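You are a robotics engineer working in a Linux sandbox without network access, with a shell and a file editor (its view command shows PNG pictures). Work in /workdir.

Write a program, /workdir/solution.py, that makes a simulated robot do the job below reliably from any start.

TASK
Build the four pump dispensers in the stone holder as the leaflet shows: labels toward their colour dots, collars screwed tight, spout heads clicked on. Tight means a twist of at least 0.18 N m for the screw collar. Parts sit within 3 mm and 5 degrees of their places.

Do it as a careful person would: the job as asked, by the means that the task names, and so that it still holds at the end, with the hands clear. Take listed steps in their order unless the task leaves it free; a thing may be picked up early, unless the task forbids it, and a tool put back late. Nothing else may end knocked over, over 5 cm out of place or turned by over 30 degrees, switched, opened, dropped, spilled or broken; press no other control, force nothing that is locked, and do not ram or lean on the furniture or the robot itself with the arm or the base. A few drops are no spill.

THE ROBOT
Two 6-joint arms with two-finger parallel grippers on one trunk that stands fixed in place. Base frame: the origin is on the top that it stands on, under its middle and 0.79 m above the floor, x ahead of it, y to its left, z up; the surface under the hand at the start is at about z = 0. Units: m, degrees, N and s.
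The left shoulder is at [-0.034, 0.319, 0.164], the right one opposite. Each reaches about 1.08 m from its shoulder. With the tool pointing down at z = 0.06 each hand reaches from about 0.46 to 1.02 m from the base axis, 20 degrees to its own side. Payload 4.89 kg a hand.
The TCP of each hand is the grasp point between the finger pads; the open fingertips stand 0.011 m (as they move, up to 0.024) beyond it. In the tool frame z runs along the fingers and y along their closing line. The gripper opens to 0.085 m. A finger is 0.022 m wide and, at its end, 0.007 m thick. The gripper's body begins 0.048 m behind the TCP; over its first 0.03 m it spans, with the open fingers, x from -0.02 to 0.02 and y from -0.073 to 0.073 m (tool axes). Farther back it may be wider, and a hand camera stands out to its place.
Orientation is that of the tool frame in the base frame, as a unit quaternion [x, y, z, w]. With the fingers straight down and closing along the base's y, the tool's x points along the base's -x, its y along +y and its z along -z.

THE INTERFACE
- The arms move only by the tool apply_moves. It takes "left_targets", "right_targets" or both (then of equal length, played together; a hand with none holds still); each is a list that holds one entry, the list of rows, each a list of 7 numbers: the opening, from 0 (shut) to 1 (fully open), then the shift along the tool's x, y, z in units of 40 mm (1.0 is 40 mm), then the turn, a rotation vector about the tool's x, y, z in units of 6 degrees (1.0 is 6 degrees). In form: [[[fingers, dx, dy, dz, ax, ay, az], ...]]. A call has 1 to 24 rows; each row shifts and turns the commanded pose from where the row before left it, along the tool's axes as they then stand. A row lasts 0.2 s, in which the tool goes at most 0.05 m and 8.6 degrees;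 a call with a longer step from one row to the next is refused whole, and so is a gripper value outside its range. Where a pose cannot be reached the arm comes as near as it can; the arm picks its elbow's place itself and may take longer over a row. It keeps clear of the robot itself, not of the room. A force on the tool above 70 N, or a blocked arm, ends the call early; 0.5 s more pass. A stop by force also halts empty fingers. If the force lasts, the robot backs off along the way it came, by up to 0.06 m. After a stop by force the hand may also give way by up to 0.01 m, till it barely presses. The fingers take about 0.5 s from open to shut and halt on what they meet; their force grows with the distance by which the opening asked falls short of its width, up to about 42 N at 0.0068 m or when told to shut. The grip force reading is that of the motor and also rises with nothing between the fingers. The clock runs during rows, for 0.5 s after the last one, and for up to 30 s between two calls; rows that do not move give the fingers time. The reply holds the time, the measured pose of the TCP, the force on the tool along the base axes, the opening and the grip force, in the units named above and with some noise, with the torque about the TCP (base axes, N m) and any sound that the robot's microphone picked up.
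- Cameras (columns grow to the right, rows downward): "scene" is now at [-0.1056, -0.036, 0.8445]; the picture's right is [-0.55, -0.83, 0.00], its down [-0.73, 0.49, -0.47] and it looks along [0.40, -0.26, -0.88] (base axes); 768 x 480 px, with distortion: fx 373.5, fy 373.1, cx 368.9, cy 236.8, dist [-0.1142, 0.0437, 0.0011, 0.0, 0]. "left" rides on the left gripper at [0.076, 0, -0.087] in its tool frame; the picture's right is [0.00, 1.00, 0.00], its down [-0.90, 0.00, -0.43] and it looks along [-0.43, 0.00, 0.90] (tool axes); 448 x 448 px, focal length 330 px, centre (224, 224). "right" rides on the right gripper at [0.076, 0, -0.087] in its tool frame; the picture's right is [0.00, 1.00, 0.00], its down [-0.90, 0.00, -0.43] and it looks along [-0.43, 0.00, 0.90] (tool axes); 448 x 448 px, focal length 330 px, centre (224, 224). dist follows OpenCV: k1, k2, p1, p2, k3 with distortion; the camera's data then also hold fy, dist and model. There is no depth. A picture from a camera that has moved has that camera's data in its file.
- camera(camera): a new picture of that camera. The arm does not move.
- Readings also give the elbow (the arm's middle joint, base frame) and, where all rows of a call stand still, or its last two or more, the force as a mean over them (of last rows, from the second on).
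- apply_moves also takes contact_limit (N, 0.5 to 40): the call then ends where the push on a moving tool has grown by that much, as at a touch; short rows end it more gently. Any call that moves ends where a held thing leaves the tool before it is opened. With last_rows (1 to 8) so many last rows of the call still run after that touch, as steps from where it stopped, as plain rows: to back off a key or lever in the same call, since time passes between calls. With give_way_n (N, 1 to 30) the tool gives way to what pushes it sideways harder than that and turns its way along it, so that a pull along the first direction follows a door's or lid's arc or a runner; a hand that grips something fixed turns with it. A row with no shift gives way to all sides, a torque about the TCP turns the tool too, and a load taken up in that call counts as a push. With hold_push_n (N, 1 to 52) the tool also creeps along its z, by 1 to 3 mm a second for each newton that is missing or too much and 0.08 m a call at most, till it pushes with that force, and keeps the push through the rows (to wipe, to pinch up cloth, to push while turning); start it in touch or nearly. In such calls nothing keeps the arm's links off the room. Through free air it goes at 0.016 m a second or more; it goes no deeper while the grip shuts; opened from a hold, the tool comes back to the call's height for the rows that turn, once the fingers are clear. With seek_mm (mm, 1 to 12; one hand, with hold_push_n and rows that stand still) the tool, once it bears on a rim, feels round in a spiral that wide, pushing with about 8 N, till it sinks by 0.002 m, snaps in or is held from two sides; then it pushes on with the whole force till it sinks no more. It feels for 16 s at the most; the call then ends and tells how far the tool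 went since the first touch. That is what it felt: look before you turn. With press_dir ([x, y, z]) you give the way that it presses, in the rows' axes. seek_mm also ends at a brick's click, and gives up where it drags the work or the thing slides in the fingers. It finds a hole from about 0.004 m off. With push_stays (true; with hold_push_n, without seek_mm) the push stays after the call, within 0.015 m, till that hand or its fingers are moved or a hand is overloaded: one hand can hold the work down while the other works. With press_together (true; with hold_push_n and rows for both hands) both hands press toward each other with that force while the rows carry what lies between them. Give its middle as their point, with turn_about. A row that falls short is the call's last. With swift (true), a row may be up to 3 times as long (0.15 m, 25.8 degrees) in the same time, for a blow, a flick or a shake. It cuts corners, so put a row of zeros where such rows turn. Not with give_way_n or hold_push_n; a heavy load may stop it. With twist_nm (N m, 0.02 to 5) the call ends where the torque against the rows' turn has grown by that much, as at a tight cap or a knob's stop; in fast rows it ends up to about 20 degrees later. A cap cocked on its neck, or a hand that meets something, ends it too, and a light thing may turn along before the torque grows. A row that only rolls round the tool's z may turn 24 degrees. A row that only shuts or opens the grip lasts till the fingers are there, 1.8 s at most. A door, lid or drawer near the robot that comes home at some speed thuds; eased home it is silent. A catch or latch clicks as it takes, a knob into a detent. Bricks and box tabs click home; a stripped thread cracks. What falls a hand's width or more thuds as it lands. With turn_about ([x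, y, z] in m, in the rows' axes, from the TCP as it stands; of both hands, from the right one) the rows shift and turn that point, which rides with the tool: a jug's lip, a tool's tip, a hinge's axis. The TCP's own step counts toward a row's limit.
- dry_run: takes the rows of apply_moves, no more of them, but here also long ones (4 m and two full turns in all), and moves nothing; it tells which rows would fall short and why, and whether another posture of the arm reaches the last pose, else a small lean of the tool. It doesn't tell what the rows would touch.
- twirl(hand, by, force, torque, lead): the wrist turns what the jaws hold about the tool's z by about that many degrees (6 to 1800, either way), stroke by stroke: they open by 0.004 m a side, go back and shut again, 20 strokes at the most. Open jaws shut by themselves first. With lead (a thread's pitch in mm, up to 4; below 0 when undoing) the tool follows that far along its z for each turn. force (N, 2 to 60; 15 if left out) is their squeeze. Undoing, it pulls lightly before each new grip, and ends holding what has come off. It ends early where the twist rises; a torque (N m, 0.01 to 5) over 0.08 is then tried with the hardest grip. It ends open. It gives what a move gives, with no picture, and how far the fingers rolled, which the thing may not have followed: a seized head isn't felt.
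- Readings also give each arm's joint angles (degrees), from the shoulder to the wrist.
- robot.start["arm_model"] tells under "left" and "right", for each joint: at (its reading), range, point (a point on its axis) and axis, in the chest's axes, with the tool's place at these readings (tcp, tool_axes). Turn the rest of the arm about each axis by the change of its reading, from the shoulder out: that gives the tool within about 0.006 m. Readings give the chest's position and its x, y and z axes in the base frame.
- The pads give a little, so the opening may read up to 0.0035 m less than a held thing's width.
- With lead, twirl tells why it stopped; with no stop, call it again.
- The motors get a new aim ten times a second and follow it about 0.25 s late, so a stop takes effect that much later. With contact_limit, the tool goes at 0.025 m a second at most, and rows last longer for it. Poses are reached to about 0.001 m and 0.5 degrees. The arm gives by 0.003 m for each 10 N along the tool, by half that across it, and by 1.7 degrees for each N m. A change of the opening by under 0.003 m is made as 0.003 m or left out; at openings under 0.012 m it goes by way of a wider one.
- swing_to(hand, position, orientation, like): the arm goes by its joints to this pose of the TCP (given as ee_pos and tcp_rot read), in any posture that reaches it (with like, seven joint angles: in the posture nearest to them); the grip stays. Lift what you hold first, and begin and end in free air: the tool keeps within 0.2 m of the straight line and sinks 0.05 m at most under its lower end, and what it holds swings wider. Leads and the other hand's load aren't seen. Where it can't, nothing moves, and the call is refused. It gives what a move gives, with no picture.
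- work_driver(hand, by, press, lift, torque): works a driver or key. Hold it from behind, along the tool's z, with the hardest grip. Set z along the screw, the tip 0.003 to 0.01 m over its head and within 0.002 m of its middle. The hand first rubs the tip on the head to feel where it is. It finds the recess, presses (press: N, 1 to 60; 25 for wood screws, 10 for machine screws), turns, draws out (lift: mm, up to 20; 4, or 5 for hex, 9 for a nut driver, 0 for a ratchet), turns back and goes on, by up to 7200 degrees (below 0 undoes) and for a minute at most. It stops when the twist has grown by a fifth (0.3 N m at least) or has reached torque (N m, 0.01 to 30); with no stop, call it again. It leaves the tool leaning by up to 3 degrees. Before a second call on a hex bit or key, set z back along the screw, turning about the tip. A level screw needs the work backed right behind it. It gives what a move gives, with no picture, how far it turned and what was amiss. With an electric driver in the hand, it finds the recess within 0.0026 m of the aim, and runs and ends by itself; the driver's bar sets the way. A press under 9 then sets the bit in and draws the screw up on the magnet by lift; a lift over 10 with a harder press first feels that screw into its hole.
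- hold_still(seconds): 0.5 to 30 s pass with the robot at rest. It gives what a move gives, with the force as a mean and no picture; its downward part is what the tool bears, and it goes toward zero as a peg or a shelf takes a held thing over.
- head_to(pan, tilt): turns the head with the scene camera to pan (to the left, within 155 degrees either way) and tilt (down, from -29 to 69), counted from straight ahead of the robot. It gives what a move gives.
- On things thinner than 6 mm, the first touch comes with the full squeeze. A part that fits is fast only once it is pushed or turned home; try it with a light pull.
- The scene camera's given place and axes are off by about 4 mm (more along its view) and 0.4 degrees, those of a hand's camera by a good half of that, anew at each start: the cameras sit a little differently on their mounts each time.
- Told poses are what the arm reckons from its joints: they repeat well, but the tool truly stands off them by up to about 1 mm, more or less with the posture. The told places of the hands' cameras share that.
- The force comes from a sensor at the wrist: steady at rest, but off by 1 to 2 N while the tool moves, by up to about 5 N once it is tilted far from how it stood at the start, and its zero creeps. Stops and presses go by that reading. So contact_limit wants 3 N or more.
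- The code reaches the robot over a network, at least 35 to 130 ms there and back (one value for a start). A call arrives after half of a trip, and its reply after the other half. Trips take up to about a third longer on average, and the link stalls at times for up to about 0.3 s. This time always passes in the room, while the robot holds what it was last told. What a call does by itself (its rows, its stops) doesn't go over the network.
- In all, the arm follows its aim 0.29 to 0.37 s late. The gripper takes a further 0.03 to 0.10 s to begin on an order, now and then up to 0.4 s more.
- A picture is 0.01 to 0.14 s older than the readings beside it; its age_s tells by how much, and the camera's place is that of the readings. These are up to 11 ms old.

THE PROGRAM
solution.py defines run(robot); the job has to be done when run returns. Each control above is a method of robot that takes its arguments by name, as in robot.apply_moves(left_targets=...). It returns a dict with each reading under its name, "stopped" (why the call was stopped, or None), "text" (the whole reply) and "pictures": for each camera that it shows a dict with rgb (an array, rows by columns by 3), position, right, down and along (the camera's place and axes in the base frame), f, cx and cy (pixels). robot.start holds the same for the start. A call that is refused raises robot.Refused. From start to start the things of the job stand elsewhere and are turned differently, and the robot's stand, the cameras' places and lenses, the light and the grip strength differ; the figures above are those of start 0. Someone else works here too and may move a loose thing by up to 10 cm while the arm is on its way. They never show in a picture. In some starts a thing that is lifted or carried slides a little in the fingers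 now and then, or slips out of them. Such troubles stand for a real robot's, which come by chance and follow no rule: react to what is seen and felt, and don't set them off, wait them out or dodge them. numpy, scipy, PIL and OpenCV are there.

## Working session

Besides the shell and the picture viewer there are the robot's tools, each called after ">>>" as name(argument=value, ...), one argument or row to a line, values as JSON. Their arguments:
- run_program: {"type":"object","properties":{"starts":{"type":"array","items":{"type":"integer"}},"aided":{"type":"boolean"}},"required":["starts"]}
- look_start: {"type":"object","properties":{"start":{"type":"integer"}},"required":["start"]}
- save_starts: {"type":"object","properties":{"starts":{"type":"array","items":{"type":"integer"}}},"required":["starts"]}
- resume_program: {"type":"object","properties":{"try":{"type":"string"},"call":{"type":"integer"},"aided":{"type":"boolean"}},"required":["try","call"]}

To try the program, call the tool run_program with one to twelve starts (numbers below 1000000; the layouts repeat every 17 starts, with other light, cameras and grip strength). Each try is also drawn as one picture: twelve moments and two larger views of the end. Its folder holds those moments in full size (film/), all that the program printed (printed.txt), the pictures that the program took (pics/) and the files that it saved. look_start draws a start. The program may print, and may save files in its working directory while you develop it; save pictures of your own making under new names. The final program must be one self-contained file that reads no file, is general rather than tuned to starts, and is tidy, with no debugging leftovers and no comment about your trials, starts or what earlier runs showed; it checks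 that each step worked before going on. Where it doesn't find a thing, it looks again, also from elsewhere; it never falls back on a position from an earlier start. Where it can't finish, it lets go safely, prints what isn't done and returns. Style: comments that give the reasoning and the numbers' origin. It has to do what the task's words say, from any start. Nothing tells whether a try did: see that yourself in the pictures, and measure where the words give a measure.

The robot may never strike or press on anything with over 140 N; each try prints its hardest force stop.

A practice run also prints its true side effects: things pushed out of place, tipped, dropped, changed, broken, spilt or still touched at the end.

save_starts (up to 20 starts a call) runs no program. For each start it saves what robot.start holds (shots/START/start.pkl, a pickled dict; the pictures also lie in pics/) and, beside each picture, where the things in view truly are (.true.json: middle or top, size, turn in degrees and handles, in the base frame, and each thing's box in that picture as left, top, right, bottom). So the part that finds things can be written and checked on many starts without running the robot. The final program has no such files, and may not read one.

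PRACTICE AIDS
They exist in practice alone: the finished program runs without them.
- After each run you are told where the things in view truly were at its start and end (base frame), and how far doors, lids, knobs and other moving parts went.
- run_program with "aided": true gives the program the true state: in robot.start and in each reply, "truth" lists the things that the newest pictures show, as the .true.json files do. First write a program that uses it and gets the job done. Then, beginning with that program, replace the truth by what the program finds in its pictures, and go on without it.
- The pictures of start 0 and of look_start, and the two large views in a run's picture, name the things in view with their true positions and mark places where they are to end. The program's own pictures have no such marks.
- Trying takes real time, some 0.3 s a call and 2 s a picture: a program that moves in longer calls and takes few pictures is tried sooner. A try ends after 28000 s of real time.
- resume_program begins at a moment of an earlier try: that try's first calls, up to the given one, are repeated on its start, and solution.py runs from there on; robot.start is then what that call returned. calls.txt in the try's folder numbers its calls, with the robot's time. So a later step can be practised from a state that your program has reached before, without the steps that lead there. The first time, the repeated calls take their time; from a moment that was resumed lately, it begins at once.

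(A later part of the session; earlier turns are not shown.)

```bash
cd /workdir; cat src/d_eyes.py
```

```text
# ---------------------------------------------------------------------------------------------
# Seeing. A part is found and measured by laying the edges of its shape over those of pictures.
# ---------------------------------------------------------------------------------------------
CAMERA_PLACE = np.array([0.076, 0.0, -0.087])                              # as given, tool frame
CAMERA_AXES = turn("y", -25.5) @ np.array([[0, -1, 0], [1, 0, 0], [0, 0, 1.0]])   # right, down, along
# A thing is there if this share of its edges is. Clutter mimics a small shape more easily than a big one.
SURE = {"holder": 0.3, "bottle": 0.45, "pump": 0.48, "collar": 0.48, "head": 0.48}
CLEAR_EDGE = 0.06   # change of brightness per pixel, as a share of it, that counts as a full edge
# Spots on each thing that are dark or pale in any light: holes, black and white plastic, stone.
TONES = {"holder": ("pale", [(x, y, HOLDER_TOP) for x in (-0.068, 0, 0.068) for y in (-0.03, 0.03)]),
         "bottle": ("dark", [(0, 0, 0.093)]), "pump": ("pale", [(0, 0, 0.072), (0, 0, 0.095)]),
         "collar": ("dark", [(0, 0, 0.015)]), "head": ("dark", [(0, 0, 0.012), (0, -0.022, 0.016)])}
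SIGHT = np.append([0.0015, 0.003, 0.005, 0.008], np.arange(0.012, 0.16, 0.005))   # steps along a ray


def shape_edges(shape, eye):
    """Points on the edges of a shape as seen from the eye, and the edges' directions."""
    points, directions = [], []
    for solid, shown in shape:
        around, outward, loop = outline(solid)
        bottom, top = solid[7:]
        facing = ((eye - around) * outward).sum(1) > 0
        for letter, z, part in (("t", top, np.s_[:]), ("b", bottom, np.s_[:]), ("o", top, facing != (eye[2] > top))):
            if letter in shown:
                points.append(around[part] + z * UP)
                directions.append(np.cross(UP, outward[part]))
        if "s" in shown and facing.any():
            off = wrap(bearing(loop - eye[:2]) - bearing(solid[:2] - eye[:2]))
            heights = np.arange(bottom + 0.001, top - 0.0005, 0.001)
            for x, y in loop[[off.argmin(), off.argmax()]]:
                points.append([x, y, 0] + np.outer(heights, UP))
                directions.append(np.tile(UP, (len(heights), 1)))
    return np.vstack(points), np.vstack(directions)


class View:
    """What a hand's camera has in sight from p; hand lists the fingers and their load."""

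    def __init__(self, data, p, axes, hand):
        self.f, self.centre, self.size = data["f"], np.array([data["cx"], data["cy"]]), len(data["rgb"])
        self.p, self.axes, self.hand = p, axes, hand

    def project(self, points):
        v = (points - self.p) @ self.axes
        return self.centre - 0.5 + self.f * v[..., :2] / np.maximum(v[..., 2:], 0.01)

    def pixels(self, points):
        """Rows and columns; what lies outside the picture comes to its border, which is not free."""
        pixels = np.rint(self.project(points)).clip(0, self.size - 1).astype(int)
        return pixels[..., 1], pixels[..., 0]

    def faces(self, thing):
        """Whether the thing is in the picture or near its border."""
        return abs(self.project(thing.middle) - self.centre).max() < 0.75 * self.size

    def shows(self, points, things, framed=True):
        """Which of the points lie in the picture with none of the things in front of them."""
        pixels = self.project(points)
        shown = ((pixels > 4) & (pixels < self.size - 5)).all(-1) | (not framed)
        sight = unit(self.p - points)
        for thing in things:
            if shown.any():
                ray = points[shown, None] + SIGHT[:, None] * sight[shown, None]
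                shown[shown] = thing.depth(ray).max(-1) < 0.0002
        return shown

    def free(self):
        """Where the camera sees past the hand, worked out for squares of four pixels."""
        v, u = grid(*[np.arange(2.0, self.size, 4)] * 2)
        rays = unit(np.column_stack([u - self.centre[0], v - self.centre[1], 0 * u + self.f])) @ self.axes.T
        return self.shows(self.p + 0.19 * rays, self.hand).reshape(self.size // 4, -1).repeat(4, 0).repeat(4, 1)

    def edges(self, thing, others, spacing=2.0, framed=True):
        """The thing's edge points in sight, about so many pixels apart, and their normals in
        the picture."""
        points, directions = shape_edges(thing.shape, (self.p - thing.p) @ thing.axes)
        points, directions = thing.p + points @ thing.axes.T, directions @ thing.axes.T
        pixels = self.project(points)
        steps = np.minimum(np.linalg.norm(np.diff(pixels, axis=0), axis=1), spacing)
        keep = np.diff(np.append(0, np.cumsum(steps)) // spacing, prepend=-1) > 0
        keep[keep] = self.shows(points[keep], [thing] + near(thing, others), framed)
        # Rims that are seen edge-on fall onto one line, which is to count once.
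        keep = np.flatnonzero(keep)[np.unique(pixels[keep] // spacing @ [1, 10000], return_index=True)[1]]
        along = unit(self.project(points[keep] + 0.0001 * directions[keep]) - pixels[keep])
        return points[keep], along[:, ::-1] * [1, -1]


class Picture(View):
    def __init__(self, data, p, axes, hand):
        super().__init__(data, p, axes, hand)
        self.rgb = data["rgb"].astype(np.float32)
        smooth = cv2.GaussianBlur(self.rgb, (0, 0), 0.7)
        self.slopes = [cv2.Scharr(smooth, -1, *d, scale=1 / 32) for d in ((1, 0), (0, 1))]
        # Edges are judged against the brightness around them; the added share keeps grain out.
        self.level = cv2.GaussianBlur(self.rgb.mean(-1), (0, 0), 3) + 0.25 * np.median(self.rgb.mean(-1)) + 4
        self.maps = {}

    def bench(self):
        """How bright the bench is, which fills most of the picture."""
        return np.median(self.rgb.max(-1)[self.free])

    def tones(self):
        """Where the picture is dark and where it is pale."""
        smooth = cv2.blur(self.rgb, (3, 3))
        most, least = smooth.max(-1), smooth.min(-1)
        return {"dark": minimum_filter(most, 5) < 0.65 * self.bench,
                "pale": maximum_filter((least > 0.6 * self.bench) & (least > 0.65 * most), 5)}

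    @staticmethod
    def sample(image, pixels, smooth=cv2.INTER_LINEAR):
        flat = pixels.reshape(len(pixels), -1, 2).astype(np.float32)
        values = cv2.remap(image, flat, None, smooth, borderMode=cv2.BORDER_REPLICATE)
        return values.reshape(pixels.shape[:-1] + image.shape[2:])

    @staticmethod
    def strength(dx, dy, nx, ny):
        """How strongly the colours change along a normal, and along it only."""
        size = lambda v: np.sqrt((v * v).mean(-1))
        return size(dx * nx + dy * ny) - 0.7 * size(dx * ny - dy * nx)

    def without(self, things):
        """A copy in which the edges of these things are wiped out, so that they mislead no search."""
        keep = np.ones(self.rgb.shape[:2], np.float32)
        for thing in filter(self.faces, things):
            keep[self.pixels(self.edges(thing, things, 1.0)[0])] = 0
        other = copy.copy(self)
        other.slopes, other.maps = [slope * minimum_filter(keep, 4)[..., None] for slope in self.slopes], {}
        return other

    def edge_maps(self, slack):
        """For eight directions, how clear an edge there is within so many pixels."""
        if slack not in self.maps:
            angles = np.arange(8, dtype=np.float32) * np.pi / 8
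            maps = np.array([self.strength(*self.slopes, np.cos(a), np.sin(a)) / self.level for a in angles])
            maps = maximum_filter(np.clip(maps / CLEAR_EDGE, 0, 1), (1, 2 * slack + 1, 2 * slack + 1))
            self.maps[slack] = maps - 0.5 * np.roll(maps, 4, 0)   # print has edges every way
        return self.maps[slack]

    def nearest_edges(self, points, normals, reach):
        """For each point, the offset (pixels) along its normal to the best edge, and how clear it is."""
        offsets = np.arange(-reach, reach + 0.1, 0.25)
        pixels = self.project(points)
        line = pixels[:, None] + offsets[:, None] * normals[:, None]
        dx, dy = (self.sample(slope, line, cv2.INTER_CUBIC) for slope in self.slopes)
        strength = self.strength(dx, dy, normals[:, None, :1], normals[:, None, 1:])
        strength = strength / self.sample(self.level, pixels)[:, None] / CLEAR_EDGE
        before, here, after = strength[:, :-2], strength[:, 1:-1], strength[:, 2:]
        peaks = np.where((here >= before) & (here > after), np.maximum(here, 0), 0)
        best = np.arange(len(points)), (np.sqrt(peaks) * (1 - 0.6 * (offsets[1:-1] / reach) ** 2)).argmax(1)
        bend = np.maximum(2 * here[best] - before[best] - after[best], 1e-6)
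        between = np.clip(0.5 * (after[best] - before[best]) / bend, -0.5, 0.5)
        return offsets[1:-1][best[1]] + 0.25 * between, np.minimum(peaks[best], 1)

    def share_of(self, thing, others):
        """The share of the thing's edges that the picture shows where they should be, and how many
        points that rests on. Their worst direction counts half: a straight line fits anything."""
        points, normals = self.edges(thing, others + self.hand)
        if len(points) < 12:
            return 0.0, 0
        offsets, clear = self.nearest_edges(points, normals, 2.5)
        found = clear * (abs(offsets) < 1.25)
        across = np.cos(np.radians(bearing(normals)[:, None] - np.arange(0, 180, 15))) ** 4
        return np.sqrt(found.mean() * (found @ across / (across.sum(0) + 0.5)).min()), len(points)

    def colours_at(self, points, thing, others):
        """The colours of those points on a thing that are in sight."""
        return self.rgb[self.pixels(points[self.shows(points, [thing] + near(thing, others) + self.hand)])]


def near(thing, others):
    """Those of the others that are near enough to hide some of the thing."""
    span = lambda t: 0.14 if t.kind in ("holder", "rack", "hand") else 0.07
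    return [t for t in others if np.linalg.norm((t.p - thing.p)[:2]) < span(t) + span(thing)]


def fit(thing, pictures, others, spread, frame=np.eye(3), pivot=None, reaches=(3, 2.5, 2, 1.5, 1.5)):
    """The thing, moved till its edges lie on those in the pictures. spread tells how far off it
    may be: three shifts (m) and three turns (degrees) along the frame's axes. An edge is looked
    for within reach (pixels), which narrows from round to round."""
    spread = np.append(spread[:3], np.radians(spread[3:]))
    pivot = thing.middle if pivot is None else pivot
    change, first = np.zeros(6), thing
    for reach in reaches:
        slopes, offsets, weights = [], [], []
        for picture in pictures:
            points, normals = picture.edges(thing, others + picture.hand)
            if len(points):
                offset, clear = picture.nearest_edges(points, normals, reach)
                arms = points - pivot - frame @ change[:3]
                moves = [np.broadcast_to(a, arms.shape) for a in frame.T] + [np.cross(a, arms) for a in frame.T]
                shifts = picture.project(points + 1e-5 * np.array(moves)) - picture.project(points)
                slopes.append((shifts * normals).sum(-1).T / 1e-5)
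                offsets.append(offset)
                weights.append(clear)
        if sum(map(len, offsets)) < 12:
            return None
        slopes, offsets, clear = np.vstack(slopes) * spread, np.concatenate(offsets), np.concatenate(weights)
        step, prior = np.zeros(6), change / np.maximum(spread, 1e-9)
        for _ in range(6):   # neighbouring points err alike: four of them weigh as one of 0.5 pixels
            weight = clear / (1 + ((offsets - slopes @ step) / (0.4 * reach)) ** 2) ** 2
            step = np.linalg.solve(slopes.T * weight @ slopes + np.eye(6), slopes.T @ (weight * offsets) - prior)
        change = change + step * spread
        swing = Rotation.from_rotvec(frame @ change[3:]).as_matrix()
        thing = first.moved(pivot + frame @ change[:3] + swing @ (first.p - pivot), swing @ first.axes)
    shares, counts = np.array([picture.share_of(thing, others) for picture in pictures]).T
    thing.score = shares @ counts / max(counts.sum(), 1)
    return thing


def match(thing, pictures, others, shifts, slack, held=False):
    """How well the pictures show the thing, give or take slack (m), at each of these shifts from
    where it is; from 0 to 1."""
    found, looked, most = np.zeros(len(shifts)), 0, 12
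    for picture in (picture for picture in pictures if picture.faces(thing)):
        blur = int(np.clip(np.rint(slack * picture.f / np.linalg.norm(thing.middle - picture.p) - 0.5), 1, 5))
        points, normals = picture.edges(thing, others + picture.hand * held, 1.5 + blur, framed=False)
        v, u = picture.pixels(points + shifts[:, None])
        shown = np.ones(v.shape, bool) if held else picture.free[v, u]
        directions = np.rint(bearing(normals) / 22.5).astype(int) % 8
        found += (picture.edge_maps(blur)[directions, v, u] * shown).sum(1)
        looked, most = looked + shown.sum(1), max(most, len(points))
    return found / np.maximum(looked, 0.7 * most)   # a glimpse of a corner is not enough


def has_tones(thing, picture, shifts):
    """Whether the picture shows the thing's place, at each shift, and is as dark or pale there
    as the thing would make it."""
    tone, spots = TONES[thing.kind]
    if thing.kind in ("bottle", "collar") and thing.lying:   # its dark hole only shows from above
        return picture.free[picture.pixels(thing.middle + shifts)]
    pixels = [picture.pixels(thing.at(*spot) + shifts) for spot in spots]
    shown, fits = np.array([picture.free[at] for at in pixels]), np.array([picture.tones[tone][at] for at in pixels])
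    return (shown.mean(0) > 0.7) & (fits | ~shown).all(0)


def settle_on(thing, pictures, others, height=0.003):
    """The thing, fitted as one that rests on something. Round things keep their yaw."""
    tilt, yaw = 8 * thing.fallen, 6 * (thing.fallen or thing.kind not in ROUND)
    return fit(thing, [picture for picture in pictures if picture.faces(thing)], others,
               [0.004, 0.004, height * (thing.kind != "holder"), tilt, tilt, yaw], reaches=(5, 3.5, 2.5, 2, 1.5, 1.5))


def lattice(low, high, step):
    """Points a step apart between two corners; on the bench if these have no height."""
    return np.column_stack(grid(*[np.arange(a, b, step) for a, b in zip(low, high)], *[[0.0]] * (3 - len(low))))


def search(poses, pictures, others, places, step, count):
    """Up to count things that have one of the poses, shifted to one of the places, which are a
    step apart; the clearest first."""
    places = places[distances(places + np.mean([pose.middle for pose in poses], 0), [b for t in others for b in t.blocks()]) > 0.003]
    cells = (places - places.min(0, initial=1)) // [0.09, 0.09, 0.04] @ [10000, 100, 1]   # over a cell, a thing looks much the same
    guesses = []
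    for pose in poses:
        likely = np.any([has_tones(pose, picture, places) for picture in pictures], 0)
        for cell in np.unique(cells[likely]):
            here = places[likely & (cells == cell)]
            scores = match(pose.turned(shift=here.mean(0)), pictures, [], here - here.mean(0), 0.7 * step)
            for _ in range(3):
                guesses.append((scores.max(), pose, here[scores.argmax()]))
                scores = scores * (np.linalg.norm(here - guesses[-1][2], axis=1) > 0.02)
    tried = []
    for score, pose, shift in sorted(guesses, key=lambda guess: -guess[0])[:1000]:
        guess = pose.turned(shift=shift)
        beside = [t for t in tried if np.linalg.norm(guess.middle - t.middle) < 0.012]
        if score > 0.15 and len(tried) < 4 * count + 8 + 12 * pose.fallen and len(beside) < 2 + 4 * pose.fallen:
            tried.append(guess)
    found = []
    for thing in sorted(filter(None, (settle_on(guess, pictures, others) for guess in tried)), key=lambda t: -t.score):
        if len(found) < count and not any(thing.overlaps(t) for t in others + found):
            thing = settle_on(thing, pictures, others + found)   # those found so far may hide some of it
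            if thing and thing.score > SURE[thing.kind] and any(has_tones(thing, picture, np.zeros(3)) for picture in pictures):
                found.append(thing)
    return found


def measure(thing, pictures, others):
    """The thing as the pictures show it, if the last of them has it within about 10 mm of where
    it is thought to be; else None. A part in the holder has less play, and a known height."""
    fitted = thing.pocket is not None
    steps = 0.0015 * (np.arange(-3, 4) if fitted else np.arange(-6, 7))
    shifts = np.column_stack(grid(steps, steps, [0.0]))
    turns = ([0, -2, 2] if thing.kind == "holder" else np.arange(-24, 25, 6) if thing.kind == "head" else
             [0] if fitted or (thing.kind in ROUND and not thing.lying) else [0, -8, 8])
    guesses = []
    for guess in (thing.turned(turn("z", angle)) for angle in turns):
        scores = match(guess, pictures[-1:], others, shifts, 0.001) - 5 * np.linalg.norm(shifts, axis=1)
        guesses.append((scores.max(), guess.turned(shift=shifts[scores.argmax()])))
    height = 0 if fitted else 0.001 if thing.fallen else 0.003
    fits = [settle_on(guess, pictures, others, height) for _, guess in sorted(guesses, key=lambda g: -g[0])[:3]]
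    seen = max(filter(None, fits), key=lambda t: t.score, default=None)
    if not seen or pictures[-1].share_of(seen, others)[0] < SURE[thing.kind]:
        return None
    if fitted or thing.fallen or thing.kind == "holder":
        return seen
    # Pictures tell the distance less well than a known floor does. Pumps hang 3 mm over their tray.
    floors = np.array([TRAY + 0.003] if thing.kind == "pump" else [0, TRAY])
    drop, sight = floors[abs(floors - seen.floor).argmin()] - seen.floor, seen.middle - pictures[-1].p
    return settle_on(seen.turned(shift=sight * drop / sight[2]), pictures, others, 0)


def in_hand(load, picture, carried):
    """The load, in the tool's frame, as it sits in the fingers; None if it isn't seen there. From
    one side, lower and farther off look much alike. So its place along the pads is measured while
    it still stands on its floor; once carried, it is taken to slide down or to turn between them."""
    tool = picture.hand[0]
    thing, bare = load.carried_by(tool.p, tool.axes), copy.copy(picture)
    bare.hand = [tool]
    pads, along = tool.p + pinch_depth(load.kind) * tool.axes[:, 2], np.cross(tool.axes[:, 1], UP)
    spread = ([0.0004, 0.001, 0.002] if carried else [0.002, 0.001, 0.0003]) + [0.7, 1.5, 2 * (load.kind not in ROUND)]
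    fitted = lambda guess: fit(guess, [bare], [], spread, np.column_stack([along, np.cross(UP, along), UP]), pads)
    x, y, down = grid(np.arange(-0.003, 0.0031, 0.001), [-0.001, 0, 0.001], np.arange(-0.006, 0.03, 0.001) * carried)
    shifts = np.unique(np.outer(x, along) + np.outer(y, tool.axes[:, 1]) - np.outer(down, UP), axis=0)
    guesses = {}

    def try_out(tilt, spin):
        swing = Rotation.from_rotvec(tilt * tool.axes[:, 1], degrees=True).as_matrix()
        guess = thing.moved(pads + swing @ (thing.p - pads), swing @ thing.axes @ turn("z", spin))
        scores = match(guess, [bare], [], shifts, 0.0006, held=True) - 40 * np.linalg.norm(shifts[:, :2], axis=1)
        guesses[tilt, spin] = scores.max() - 0.004 * abs(tilt) - 0.001 * abs(spin), guess.turned(shift=shifts[scores.argmax()])

    ranked = lambda: sorted(guesses, key=lambda angles: -guesses[angles][0])
    for spin in range(-48, 49, 4) if load.kind == "head" else [0]:   # its spout is a lever to spin it by
        try_out(0, spin)
    spin = ranked()[0][1]
    for tilt in range(-24, 25, 3) if carried else []:
        try_out(tilt, spin)
    seen = fitted(thing)
    for angles in ranked()[:3]:
        other = fitted(guesses[angles][1])
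        if other and (not seen or other.score > seen.score + 0.08):
            seen = other
    return seen.seen_from(tool.p, tool.axes) if seen and seen.score > 0.35 else None


def hue(colours):
    """A colour by its ratios, which light changes little, and only a quarter of its brightness."""
    level = np.log(np.median(colours, 0) + 8)
    return level - 0.75 * level.mean()


def read_dots(holder, pictures, others):
    """Turns the holder's front to the side with the dots, and gives their colours."""
    readings = []
    for side in (holder, holder.turned(turn("z", 180))):
        patch = np.column_stack(grid([-0.002, 0, 0.002], [-0.002, 0, 0.002], [0])) @ side.axes.T
        colours = [np.vstack([picture.colours_at(side.at(x, DOT_Y, HOLDER_TOP) + patch, side, others) for picture in pictures])
                   for x in POCKET_X]
        if min(map(len, colours)) >= 5:
            hues = np.array([hue(c) for c in colours])
            readings.append((hues.std(0).sum(), side.axes, hues))
    variety, axes, hues = max(readings, key=lambda reading: reading[0], default=(0, None, None))
    if variety < 0.4:   # bare stone is much the same all along
        return None
    holder.axes = axes
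    return hues


def label_on(side, picture, others):
    """How clearly the picture shows white paper on a bottle's front: a label gives over 1.5, bare
    plastic under 1.25 in light or shade. NaN if that side is not in sight."""
    patch = lambda *heights: side.p + np.column_stack(grid(np.linspace(-0.012, 0.012, 7), [-0.022], heights)) @ side.axes.T
    label, above, below = (picture.colours_at(points, side, others) for points in
                           (patch(*np.linspace(0.036, 0.060, 9)), patch(0.070, 0.072), patch(0.021, 0.024)))
    if unit(picture.p - side.at(0, -0.022, 0.05)) @ -side.axes[:, 1] < 0.25 or len(label) < 30 or len(above) < 6:
        return np.nan
    paper = np.percentile(label, 70, axis=0) + 8   # between the lines of print
    plastic = np.max([np.median(strip, 0) + 8 for strip in (above, below) if len(strip) >= 6], 0)
    return min((paper / plastic).max(), 2) * paper.min() / picture.bench


def read_bottle(bottle, pictures, others):
    """Notes the bottle's colour, and turns its front to the side that bears the label."""
    sides = [bottle.moved(bottle.p, bottle.axes @ turn("z", 90 * k)) for k in range(4)]
    shoulder = np.column_stack(grid(np.linspace(-0.014, 0.014, 7), [-0.015, -0.017], [0.0762]))
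    body = np.vstack([picture.colours_at(side.p + shoulder @ side.axes.T, side, others) for side in sides for picture in pictures])
    labels = np.ma.median(np.ma.masked_invalid([[label_on(side, picture, others) for side in sides] for picture in pictures]), 0).filled(0)
    if len(body) > 10 and labels.max() > 1.4 and labels.max() > 1.3 * np.sort(labels)[-2]:
        bottle.axes, bottle.colour, bottle.faced = sides[labels.argmax()].axes, hue(body), True


class Camera:
    """The camera on a hand."""

    def __init__(self, arm):
        self.arm, self.data = arm, arm.robot.start["pictures"][arm.hand]
        self.place, self.axes, self.score = CAMERA_PLACE, CAMERA_AXES, 0.5
        self.calibrate()

    def calibrate(self):
        """Finds how the camera truly sits on its mount, from a picture of the open fingers. It is
        said to be off by about 2 mm and 0.25 degrees."""
        if self.score > 0.8 or self.arm.width < Arm.FULL - 0.001:
            return
        picture, pads = Picture(self.data, CAMERA_PLACE, CAMERA_AXES, []), Thing("pads", (0, 0, 0))
        shifts = np.column_stack(grid(*[np.arange(-0.008, 0.0081, 0.0007)] * 3))
        pads.p = shifts[match(pads, [picture], [], shifts, 0.0005, held=True).argmax()]
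        pads = fit(pads, [picture], [], [0.004] * 3 + [0.35] * 3, pivot=pads.p + CAMERA_PLACE)
        if pads and pads.score > self.score:
            self.place, self.axes, self.score = pads.axes.T @ (CAMERA_PLACE - pads.p), pads.axes.T @ CAMERA_AXES, pads.score

    def view(self, p, axes, kind=View):
        """What it has in sight with the tool in this pose."""
        hand = Thing("hand", p, axes=axes)
        hand.shape = hand_shape(self.arm.width)
        load = [self.arm.load.carried_by(p, axes)] if self.arm.load else []
        return kind(self.data, p + axes @ self.place, axes @ self.axes, [hand] + load)

    def take(self):
        self.data = self.arm.robot.camera(camera=self.arm.hand)["pictures"][self.arm.hand]
        self.calibrate()
        # The picture's own axes have more digits than the reading of the tool's.
        told = np.column_stack([self.data[name] for name in ("right", "down", "along")])
        return self.view(self.arm.p, Rotation.from_matrix(told @ CAMERA_AXES.T).as_matrix(), Picture)
```

```bash
cd /workdir; cat src/e_job.py
```

```text
# ---------------------------------------------------------------------------------------------
# What stands where, and which hand can take it where.
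# ---------------------------------------------------------------------------------------------
HOVER_LOOSE, HOVER_FITTED = 0.128, 0.160   # heights for a carried part: over the rack, over the heads
LEANS = np.array([0.0, 15, 25, 35, 45])
# A quarter turn of a part on the bench takes the tool from one of these leans to the other.
# They leave the camera and the wrist equally far, about 0.025 m, over the bench.
TURNING_LEANS = (50.0, -40.0)


def pad_reach(axes, direction):
    """How far the pads, 22 mm wide, stand out in a direction from where they pinch."""
    return 0.006 * (axes[..., 2] @ direction) + 0.011 * abs(axes[..., 0] @ direction)


def grips(thing):
    """The headings and leans at which a part may be taken, and what each costs."""
    if thing.lying:   # across its axis; a pump has to be turned upright in the air
        sides, leans = grid([0.0, 180], [-25.0, -15, 0, 15, 25, 35] if thing.kind == "pump" else [0.0, 15])
    elif thing.kind in ROUND:
        sides, leans = grid(np.arange(0.0, 360, 10), LEANS)
    elif thing.kind == "bottle":   # by two opposite sides
        sides, leans = grid(np.arange(0.0, 360, 90), LEANS[:3])
    else:   # across its spout, or nearly so
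        sides, leans = grid(np.add.outer([90.0, 270], [-12, 0, 12] if thing.upright else [0]).ravel(), LEANS[:3])
    headings = thing.direction + sides
    costs = 0.6 * abs(wrap(sides, 90)) * (thing.kind == "head")
    for barred in thing.barred:
        costs = costs + 60 * (abs(wrap(headings - barred, 180)) < 35)
    return headings, leans, costs


def grip_pose(thing, heading, lean):
    """The tool's pose on a part that rests."""
    axes, low = pointing(heading, lean), GRIP[thing.kind][2]
    if thing.lying:   # the spout of a head lies level: the pads stay short of it
        low = -0.010 if thing.kind == "head" else 0.035 if thing.kind == "bottle" else low
        pinch = thing.p + np.multiply.outer(low + pad_reach(axes, -thing.axes[:, 2]), thing.axes[:, 2])
        pinch[..., 2] = np.maximum(pinch[..., 2], thing.floor + 0.003 + pad_reach(axes, -UP))
    else:
        pinch = thing.middle + np.multiply.outer(thing.floor - thing.middle[2] + low + pad_reach(axes, -UP), UP)
    return pinch - pinch_depth(thing.kind) * axes[..., 2], axes


def holding(load, goal):
    """The tool's pose that puts its load where the goal is."""
    axes = goal.axes @ load.axes.T
    return goal.p - axes @ load.p, axes


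def heading_of(axes):
    return bearing(np.cross(UP, axes[..., 1]))


def hover_rise(thing):
    """How far a part has to be lifted from its place before it can travel."""
    return max((HOVER_LOOSE if thing.pocket is None else HOVER_FITTED) - thing.floor, 0.03)


def hover(hand, thing, p, axes):
    return inverse(hand, p + hover_rise(thing) * UP, axes)


def tool_balls(width, load=None):
    balls = [(*load.at(x, y, z), r) for x, y, z, r in BALLS[load.kind]] if load else []
    return np.vstack([hand_balls(width)] + balls)


def needs_turning(thing):
    """A pump goes into its bottle straight from where it lies; other parts are stood up first."""
    return not thing.upright and thing.kind != "pump"


class Plan:
    """Which hand takes which part with which grip, and where it puts it."""

    def __init__(self, cost, hand, thing, heading, lean, goal):
        self.cost, self.hand, self.thing, self.heading, self.lean, self.goal = cost, hand, thing, heading, lean, goal
        self.load = thing.seen_from(*grip_pose(thing, heading, lean))


class Bench:
    def __init__(self, robot):
        self.robot = robot
        self.arms = {hand: Arm(robot, hand) for hand in OTHER}
        self.room = Room(robot.start["pictures"]["scene"]["position"])
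        self.hand = "left"                    # the one that is out; the other one is parked
        self.holder, self.rack, self.dots = None, None, None
        self.strip = None                     # from y to y: between rack and bottles nothing foreign lies
        self.loose = []                       # parts that are still to be fitted
        self.built = [{} for _ in POCKET_X]   # the parts in each pocket, by kind

    def things(self, but=None):
        fitted = [part for parts in self.built for part in parts.values()]
        return [t for t in self.loose + fitted + [self.holder, self.rack] if t not in (None, but)]

    def blocks(self, but=None):
        """All that is known to be in the way, but for a part and what it goes onto."""
        spared = lambda t: t is but or (but is not None and but.pocket is not None and t.pocket == but.pocket)
        return [b for thing in self.things() if not spared(thing) for b in thing.blocks()]

    def home(self, kind, pocket):
        """A part as it is to end."""
        part = Thing(kind, self.holder.at(POCKET_X[pocket], 0, POCKET_FLOOR + HOME[kind]), self.holder.yaw)
        part.pocket, part.faced = pocket, True
        return part

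    def goals(self, kind, pocket):
        """The ways in which a part may go home: a round one turned at will."""
        home = self.home(kind, pocket)
        return [home.turned(turn("z", yaw)) for yaw in range(0, 360 if kind in ROUND else 1, 10)]

    def column_costs(self, hand, thing, p, axes, opening, level=CLUTTER):
        """What it costs to go straight down to each of these poses on a part; infinite where it
        can't be done."""
        rise = hover_rise(thing) * np.array([0, 0.1, 0.25, 0.5, 0.75, 1])
        q = inverse(hand, p[:, None] + rise[:, None] * UP, axes[:, None])
        balls, other, blocks = hand_balls(opening), PARKED[OTHER[hand]], self.blocks(thing)
        if level < CLUTTER:
            blocks += [block((0, y + side), 2, 1, CLUTTER) for y, side in zip(self.strip, (-1, 1))]
        leeway = self.room.leeway(hand, q[:, 0], balls, blocks, other, level)
        ok = leeway > 0
        leeway[ok] = np.minimum(self.room.leeway(hand, q[ok], balls, blocks, other, level).min(-1),
                                self.room.leeway(hand, q[ok, -1], balls, blocks, other) + 0.004)
        # Room for the fingers counts most, then an upright tool, then joints far from their ends.
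        lean = np.degrees(np.arccos(np.clip(-axes[:, 2, 2], -1, 1)))
        strain = np.maximum(abs(q[..., 5]).max(-1) - 140, 0) + np.maximum(30 - q[..., 2].min(-1), 0)
        cost = 2500 * np.maximum(0.008 - leeway, 0) + 0.4 * lean + 0.2 * strain + 0.02 * abs(q[:, 0, 5])
        return np.where(leeway > 0, cost, np.inf)

    def plans(self, hand, thing, goals):
        """For each grip that this hand can get on the part, the best of the goals: these are the
        part in one place, turned in several ways."""
        width, opening, _ = GRIP[thing.kind]
        headings, leans, costs = grips(thing)
        costs = costs + self.column_costs(hand, thing, *grip_pose(thing, headings, leans), opening)
        usable = [i for i in np.argsort(costs) if np.isfinite(costs[i])]
        if thing.kind in ROUND and not thing.lying:   # one heading is as good as another for what follows
            usable = {leans[i]: i for i in usable[::-1]}.values()
        plans = []
        for i in usable:
            plan = Plan(costs[i], hand, thing, headings[i], leans[i], None)
            p, axes = (np.array(values) for values in zip(*(holding(plan.load, goal) for goal in goals)))
            there = self.column_costs(hand, goals[0], p, axes, width + 0.010)
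            for lean in TURNING_LEANS * needs_turning(thing):
                low = pointing(heading_of(axes), lean)
                pinch = goals[0].middle + (goals[0].floor + 0.015 - goals[0].middle[2]) * UP
                there = there + self.column_costs(hand, goals[0], pinch - 0.018 * low[..., 2], low, opening, RIM)
            plan.cost, plan.goal = plan.cost + there.min(), goals[there.argmin()]
            plans += [plan] * int(np.isfinite(plan.cost))
        return plans

    def passable(self, plan):
        """Whether the arm gets to the part, on to its goal, and back to its parking place."""
        hand, thing, empty = plan.hand, plan.thing, hand_balls(Arm.FULL)
        stops = [self.arms[hand].q, hover(hand, thing, *holding(plan.load, thing)),
                 hover(hand, plan.goal, *holding(plan.load, plan.goal)), PARKED[hand]]
        legs = [(empty, self.blocks()), (tool_balls(GRIP[thing.kind][0], plan.load), self.blocks(thing)),
                (empty, self.blocks(thing) + plan.goal.blocks())]
        return all(self.room.path(hand, a, b, balls, blocks, PARKED[OTHER[hand]]) is not None
                   for a, b, (balls, blocks) in zip(stops, stops[1:], legs))

    def best(self, plans):
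        """The cheapest plan that is passable, or None. Changing hands costs extra."""
        plans = sorted(plans, key=lambda plan: plan.cost + 8 * (plan.hand != self.hand))
        for hand in dict.fromkeys(plan.hand for plan in plans):
            for plan in [plan for plan in plans if plan.hand == hand][:8]:
                if self.passable(plan):
                    return plan
        return None

    def choose(self, options):
        """The best plan for any of these pairs of a part and its goals, or None."""
        return self.best(plan for thing, goals in options for hand in self.arms for plan in self.plans(hand, thing, goals))


# ---------------------------------------------------------------------------------------------
# Getting about and looking.
# ---------------------------------------------------------------------------------------------
# Where the things of the job can be: from the robot's foot to the leaflet, within the hands' reach.
BENCH_LOW, BENCH_HIGH = np.array([0.07, -0.75]), np.array([0.475, 0.33])


class Scout(Bench):
    def __init__(self, robot):
        super().__init__(robot)
        self.cameras = {hand: Camera(arm) for hand, arm in self.arms.items()}

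    def travel(self, arm, goal, opening=None):
        """Takes the arm to a posture, over and around everything."""
        for _ in range(3):
            balls = tool_balls(max(arm.width, opening or 0), arm.load)
            path = self.room.path(arm.hand, arm.q, goal, balls, self.blocks(), self.arms[OTHER[arm.hand]].q)
            if path is None:
                raise Trouble(f"the {arm.hand} arm finds no clear way")
            arm.follow(path, opening)
            if np.linalg.norm(arm.p - forward(arm.hand, goal)[0][7]) < 0.015 and abs(arm.q - goal).max() < 6:
                return
        raise Trouble(f"the {arm.hand} arm did not arrive")

    def park(self, hand):
        if abs(self.arms[hand].q - PARKED[hand]).max() > 6:
            self.travel(self.arms[hand], PARKED[hand])

    def use(self, hand):
        """Parks the other arm and returns this one."""
        self.park(OTHER[hand])
        self.hand = hand
        return self.arms[hand]

    def unfold(self, arm):
        """An arm may start bent over backwards, elbow down. Rows can't bring it out of that."""
        if abs(inverse(arm.hand, arm.p, arm.axes) - arm.q)[:5].max() < 5:
            return
        base, roll = np.clip(arm.q[[0, 5]], -160, 160)
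        for shoulder, elbow in ((-24, 80), (-30, 95), (-15, 70), (-24, 54)):
            try:
                return arm.swing(np.array([base, shoulder, elbow, shoulder + elbow, 90, roll]))
            except self.robot.Refused:
                continue
        raise Trouble(f"the {arm.hand} arm can't be brought into its working posture")

    def look_at(self, target, distance, heading=None, pitch=10, hands=("left", "right")):
        """A picture of the target by the first of the hands that has a free sight of it, or None.
        The camera stands off the target toward heading, by pitch degrees, or as nearly so as it can."""
        target = np.array(target, float)
        headings, pitches = grid(np.arange(0.0, 360, 15), pitch + np.array([-10.0, 0, 10, 20]))
        axes = pointing(headings, 14 - pitches)   # 14 degrees off the tool's z is clear of the fingers
        eyes = target + distance * apply(turn("z", headings) @ turn("y", pitches), UP)
        sight = target + np.linspace(0.05 / distance, 1, 25)[:, None, None] * (eyes - target)
        hidden = distances(sight, self.blocks() + [post(SHOULDER, 0.07, 0.23)]).min(0) < 0.005
        wish = 4 * abs(pitches - pitch) + (0 if heading is None else 3 * abs(wrap(headings - heading)))
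        for hand in hands:
            q = inverse(hand, eyes - axes @ CAMERA_PLACE, axes)
            free = self.room.leeway(hand, q, hand_balls(Arm.FULL), self.blocks(), PARKED[OTHER[hand]]) > 0.003
            cost = np.where(free & (hidden == hidden.min()), wish + abs(q - self.arms[hand].q) @ [1, 1, 1, 0.5, 0.5, 0.2], np.inf)
            if np.isfinite(cost).any():
                try:
                    self.travel(self.use(hand), q[cost.argmin()], Arm.FULL)
                except Trouble:
                    continue
                return self.cameras[hand].take()
        return None

    def look_around(self, views):
        return [picture for picture in (self.look_at(*view) for view in views) if picture]

    def sweep(self, again):
        """Pictures of the whole bench; when again, from other places."""
        random = self.room.random
        if not again:
            return self.look_around([((0.28, y, 0), 0.42, 180, 15) for y in np.linspace(0.17, -0.53, 5)])
        return self.look_around([((random.uniform(0.2, 0.36), y, 0), 0.33, random.uniform(0, 360), 10, hands)
                                 for hands, ys in ((["left"], np.linspace(0.2, -0.45, 5)), (["right"], [-0.5, -0.63])) for y in ys])

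    def lacking(self, kind):
        """How many parts of this kind are neither fitted nor found."""
        return sum(kind not in parts for parts in self.built) - sum(t.kind == kind for t in self.loose)

    def collect(self, kind, pictures, fallen, low=BENCH_LOW, high=BENCH_HIGH):
        """Adds the lacking parts that these pictures show."""
        if self.lacking(kind) and pictures:
            poses = rest_poses(kind) + (rest_poses(kind, fallen=True) if fallen else [])
            found = search(poses, pictures, self.things(), np.maximum(low, BENCH_LOW), np.minimum(high, BENCH_HIGH), self.lacking(kind))
            self.loose += found
            for bottle in (t for t in found if kind == "bottle" and t.upright):
                read_bottle(bottle, pictures, self.things(bottle))

    def survey(self):
        """Finds the holder, the rack and the parts; big things first, as they hide the small ones."""
        for again in (False, True, True):
            pictures = self.sweep(again)
            if self.dots is None:
                self.holder = next(iter(search(rest_poses("holder"), pictures, [], BENCH_LOW, BENCH_HIGH, 1)), None)
            for kind in STEPS:
                self.collect(kind, pictures, False)
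                if kind == "pump":
                    self.find_rack()
            if self.dots is None and self.holder:
                self.inspect_holder()
            if self.dots is not None and not any(map(self.lacking, STEPS)):
                break
        if self.dots is None:
            raise Trouble("the holder is not to be found")
        across = [t.p[1] for t in self.things() if t.kind in ("bottle", "pump", "holder")]
        self.strip = min(across), max(across) + 0.02

    def find_rack(self):
        """The rack is a bar, 0.25 m long, in which the pumps hang in a row."""
        pumps = np.array([t.p for t in self.loose if t.kind == "pump"])
        if len(pumps) > 1:
            along = np.linalg.svd(pumps - pumps.mean(0))[2][0]
            self.rack = Thing("rack", pumps.mean(0) * [1, 1, 0], bearing(along))
            self.rack.shape = [(block(AXIS, 0.227 - np.ptp(pumps @ along) / 2, 0.015, 0.048, 0, 0, 0), "")]

    def inspect_holder(self):
        """Measures the holder from near by, and reads its dots."""
        pictures = self.look_around([(self.holder.at(x, 0, HOLDER_TOP), 0.24) for x in (-0.05, 0.05)])
        seen = pictures and measure(self.holder, pictures, self.things(self.holder))
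        if seen:
            self.dots, self.holder = read_dots(seen, pictures, self.things(self.holder)), seen

    def check_holder(self):
        """Looks whether the holder is still where it was; if not, all that it holds went with it."""
        old, others = self.holder, self.loose + [self.rack] * (self.rack is not None)
        for heading in (180, 90):
            pictures = self.look_around([(old.p, 0.36, heading)])
            if not pictures or measure(old, pictures, self.things(old)):
                return
            for new in search(rest_poses("holder"), pictures, others, old.p[:2] - 0.12, old.p[:2] + 0.12, 1):
                self.holder = new.turned(turn("z", 180 * (abs(wrap(new.yaw - old.yaw)) > 90)))
                for parts in self.built:
                    for kind, part in parts.items():
                        parts[kind] = part.seen_from(old.p, old.axes).carried_by(self.holder.p, self.holder.axes)
                return

    def find(self, kind, place):
        """Looks for a part that is no longer at a place: around there from two sides, then everywhere."""
        place, wanted = np.append(place[:2], 0), self.lacking(kind) - 1
        for heading, reach in ((None, 0.13), (self.room.random.uniform(0, 360), 0.18)):
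            if self.lacking(kind) > wanted:
                pictures = self.look_around([(place, 2.4 * reach, heading)])
                self.collect(kind, pictures, True, place[:2] - reach, place[:2] + reach)
        if self.lacking(kind) > wanted:
            self.collect(kind, self.sweep(True), True)

    def face(self, bottle):
        """Looks at a bottle from corner to corner till its label is found."""
        pictures = []
        for corner in (45, 225, 135, 315):
            pictures += self.look_around([(bottle.middle, 0.26, bottle.yaw + corner, 35)])
            seen = pictures and measure(bottle, pictures, self.things(bottle))
            if not seen:
                break
            bottle.p, bottle.axes = seen.p, seen.axes
            read_bottle(bottle, pictures, self.things(bottle))
            if bottle.faced:
                return
        self.loose.remove(bottle)
        raise Missing(bottle, "a bottle's label is not to be seen")

    def free_spots(self):
        """Places in the strip where a picture shows the bench or a tray's floor plain and bare;
        those farthest from everything first."""
        middle = 0.6 * self.strip[1] + 0.4 * self.strip[0]
        picture = self.look_at((0.28, middle, 0), 0.40, 180)
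        if picture is None:
            return []
        x, y = grid(np.arange(0.16, 0.42, 0.015), np.arange(*self.strip, 0.015))
        spots = np.column_stack([x, y, np.full(len(x), TRAY / 2)])
        at = picture.pixels(spots[:, None] + np.column_stack(grid(*[np.linspace(-0.03, 0.03, 21)] * 2, [0])))
        edgy = np.where(picture.free[at], picture.edge_maps(1).max(0)[at] > 0.5, 1).mean(1)
        room = distances(spots, self.blocks())
        chosen = []
        for i in np.argsort(edgy - np.minimum(room, 0.1)):
            if edgy[i] < 0.05 and room[i] > 0.045 and all(np.linalg.norm(spots[i] - s) > 0.035 for s in chosen):
                chosen.append(spots[i])
        return chosen
```

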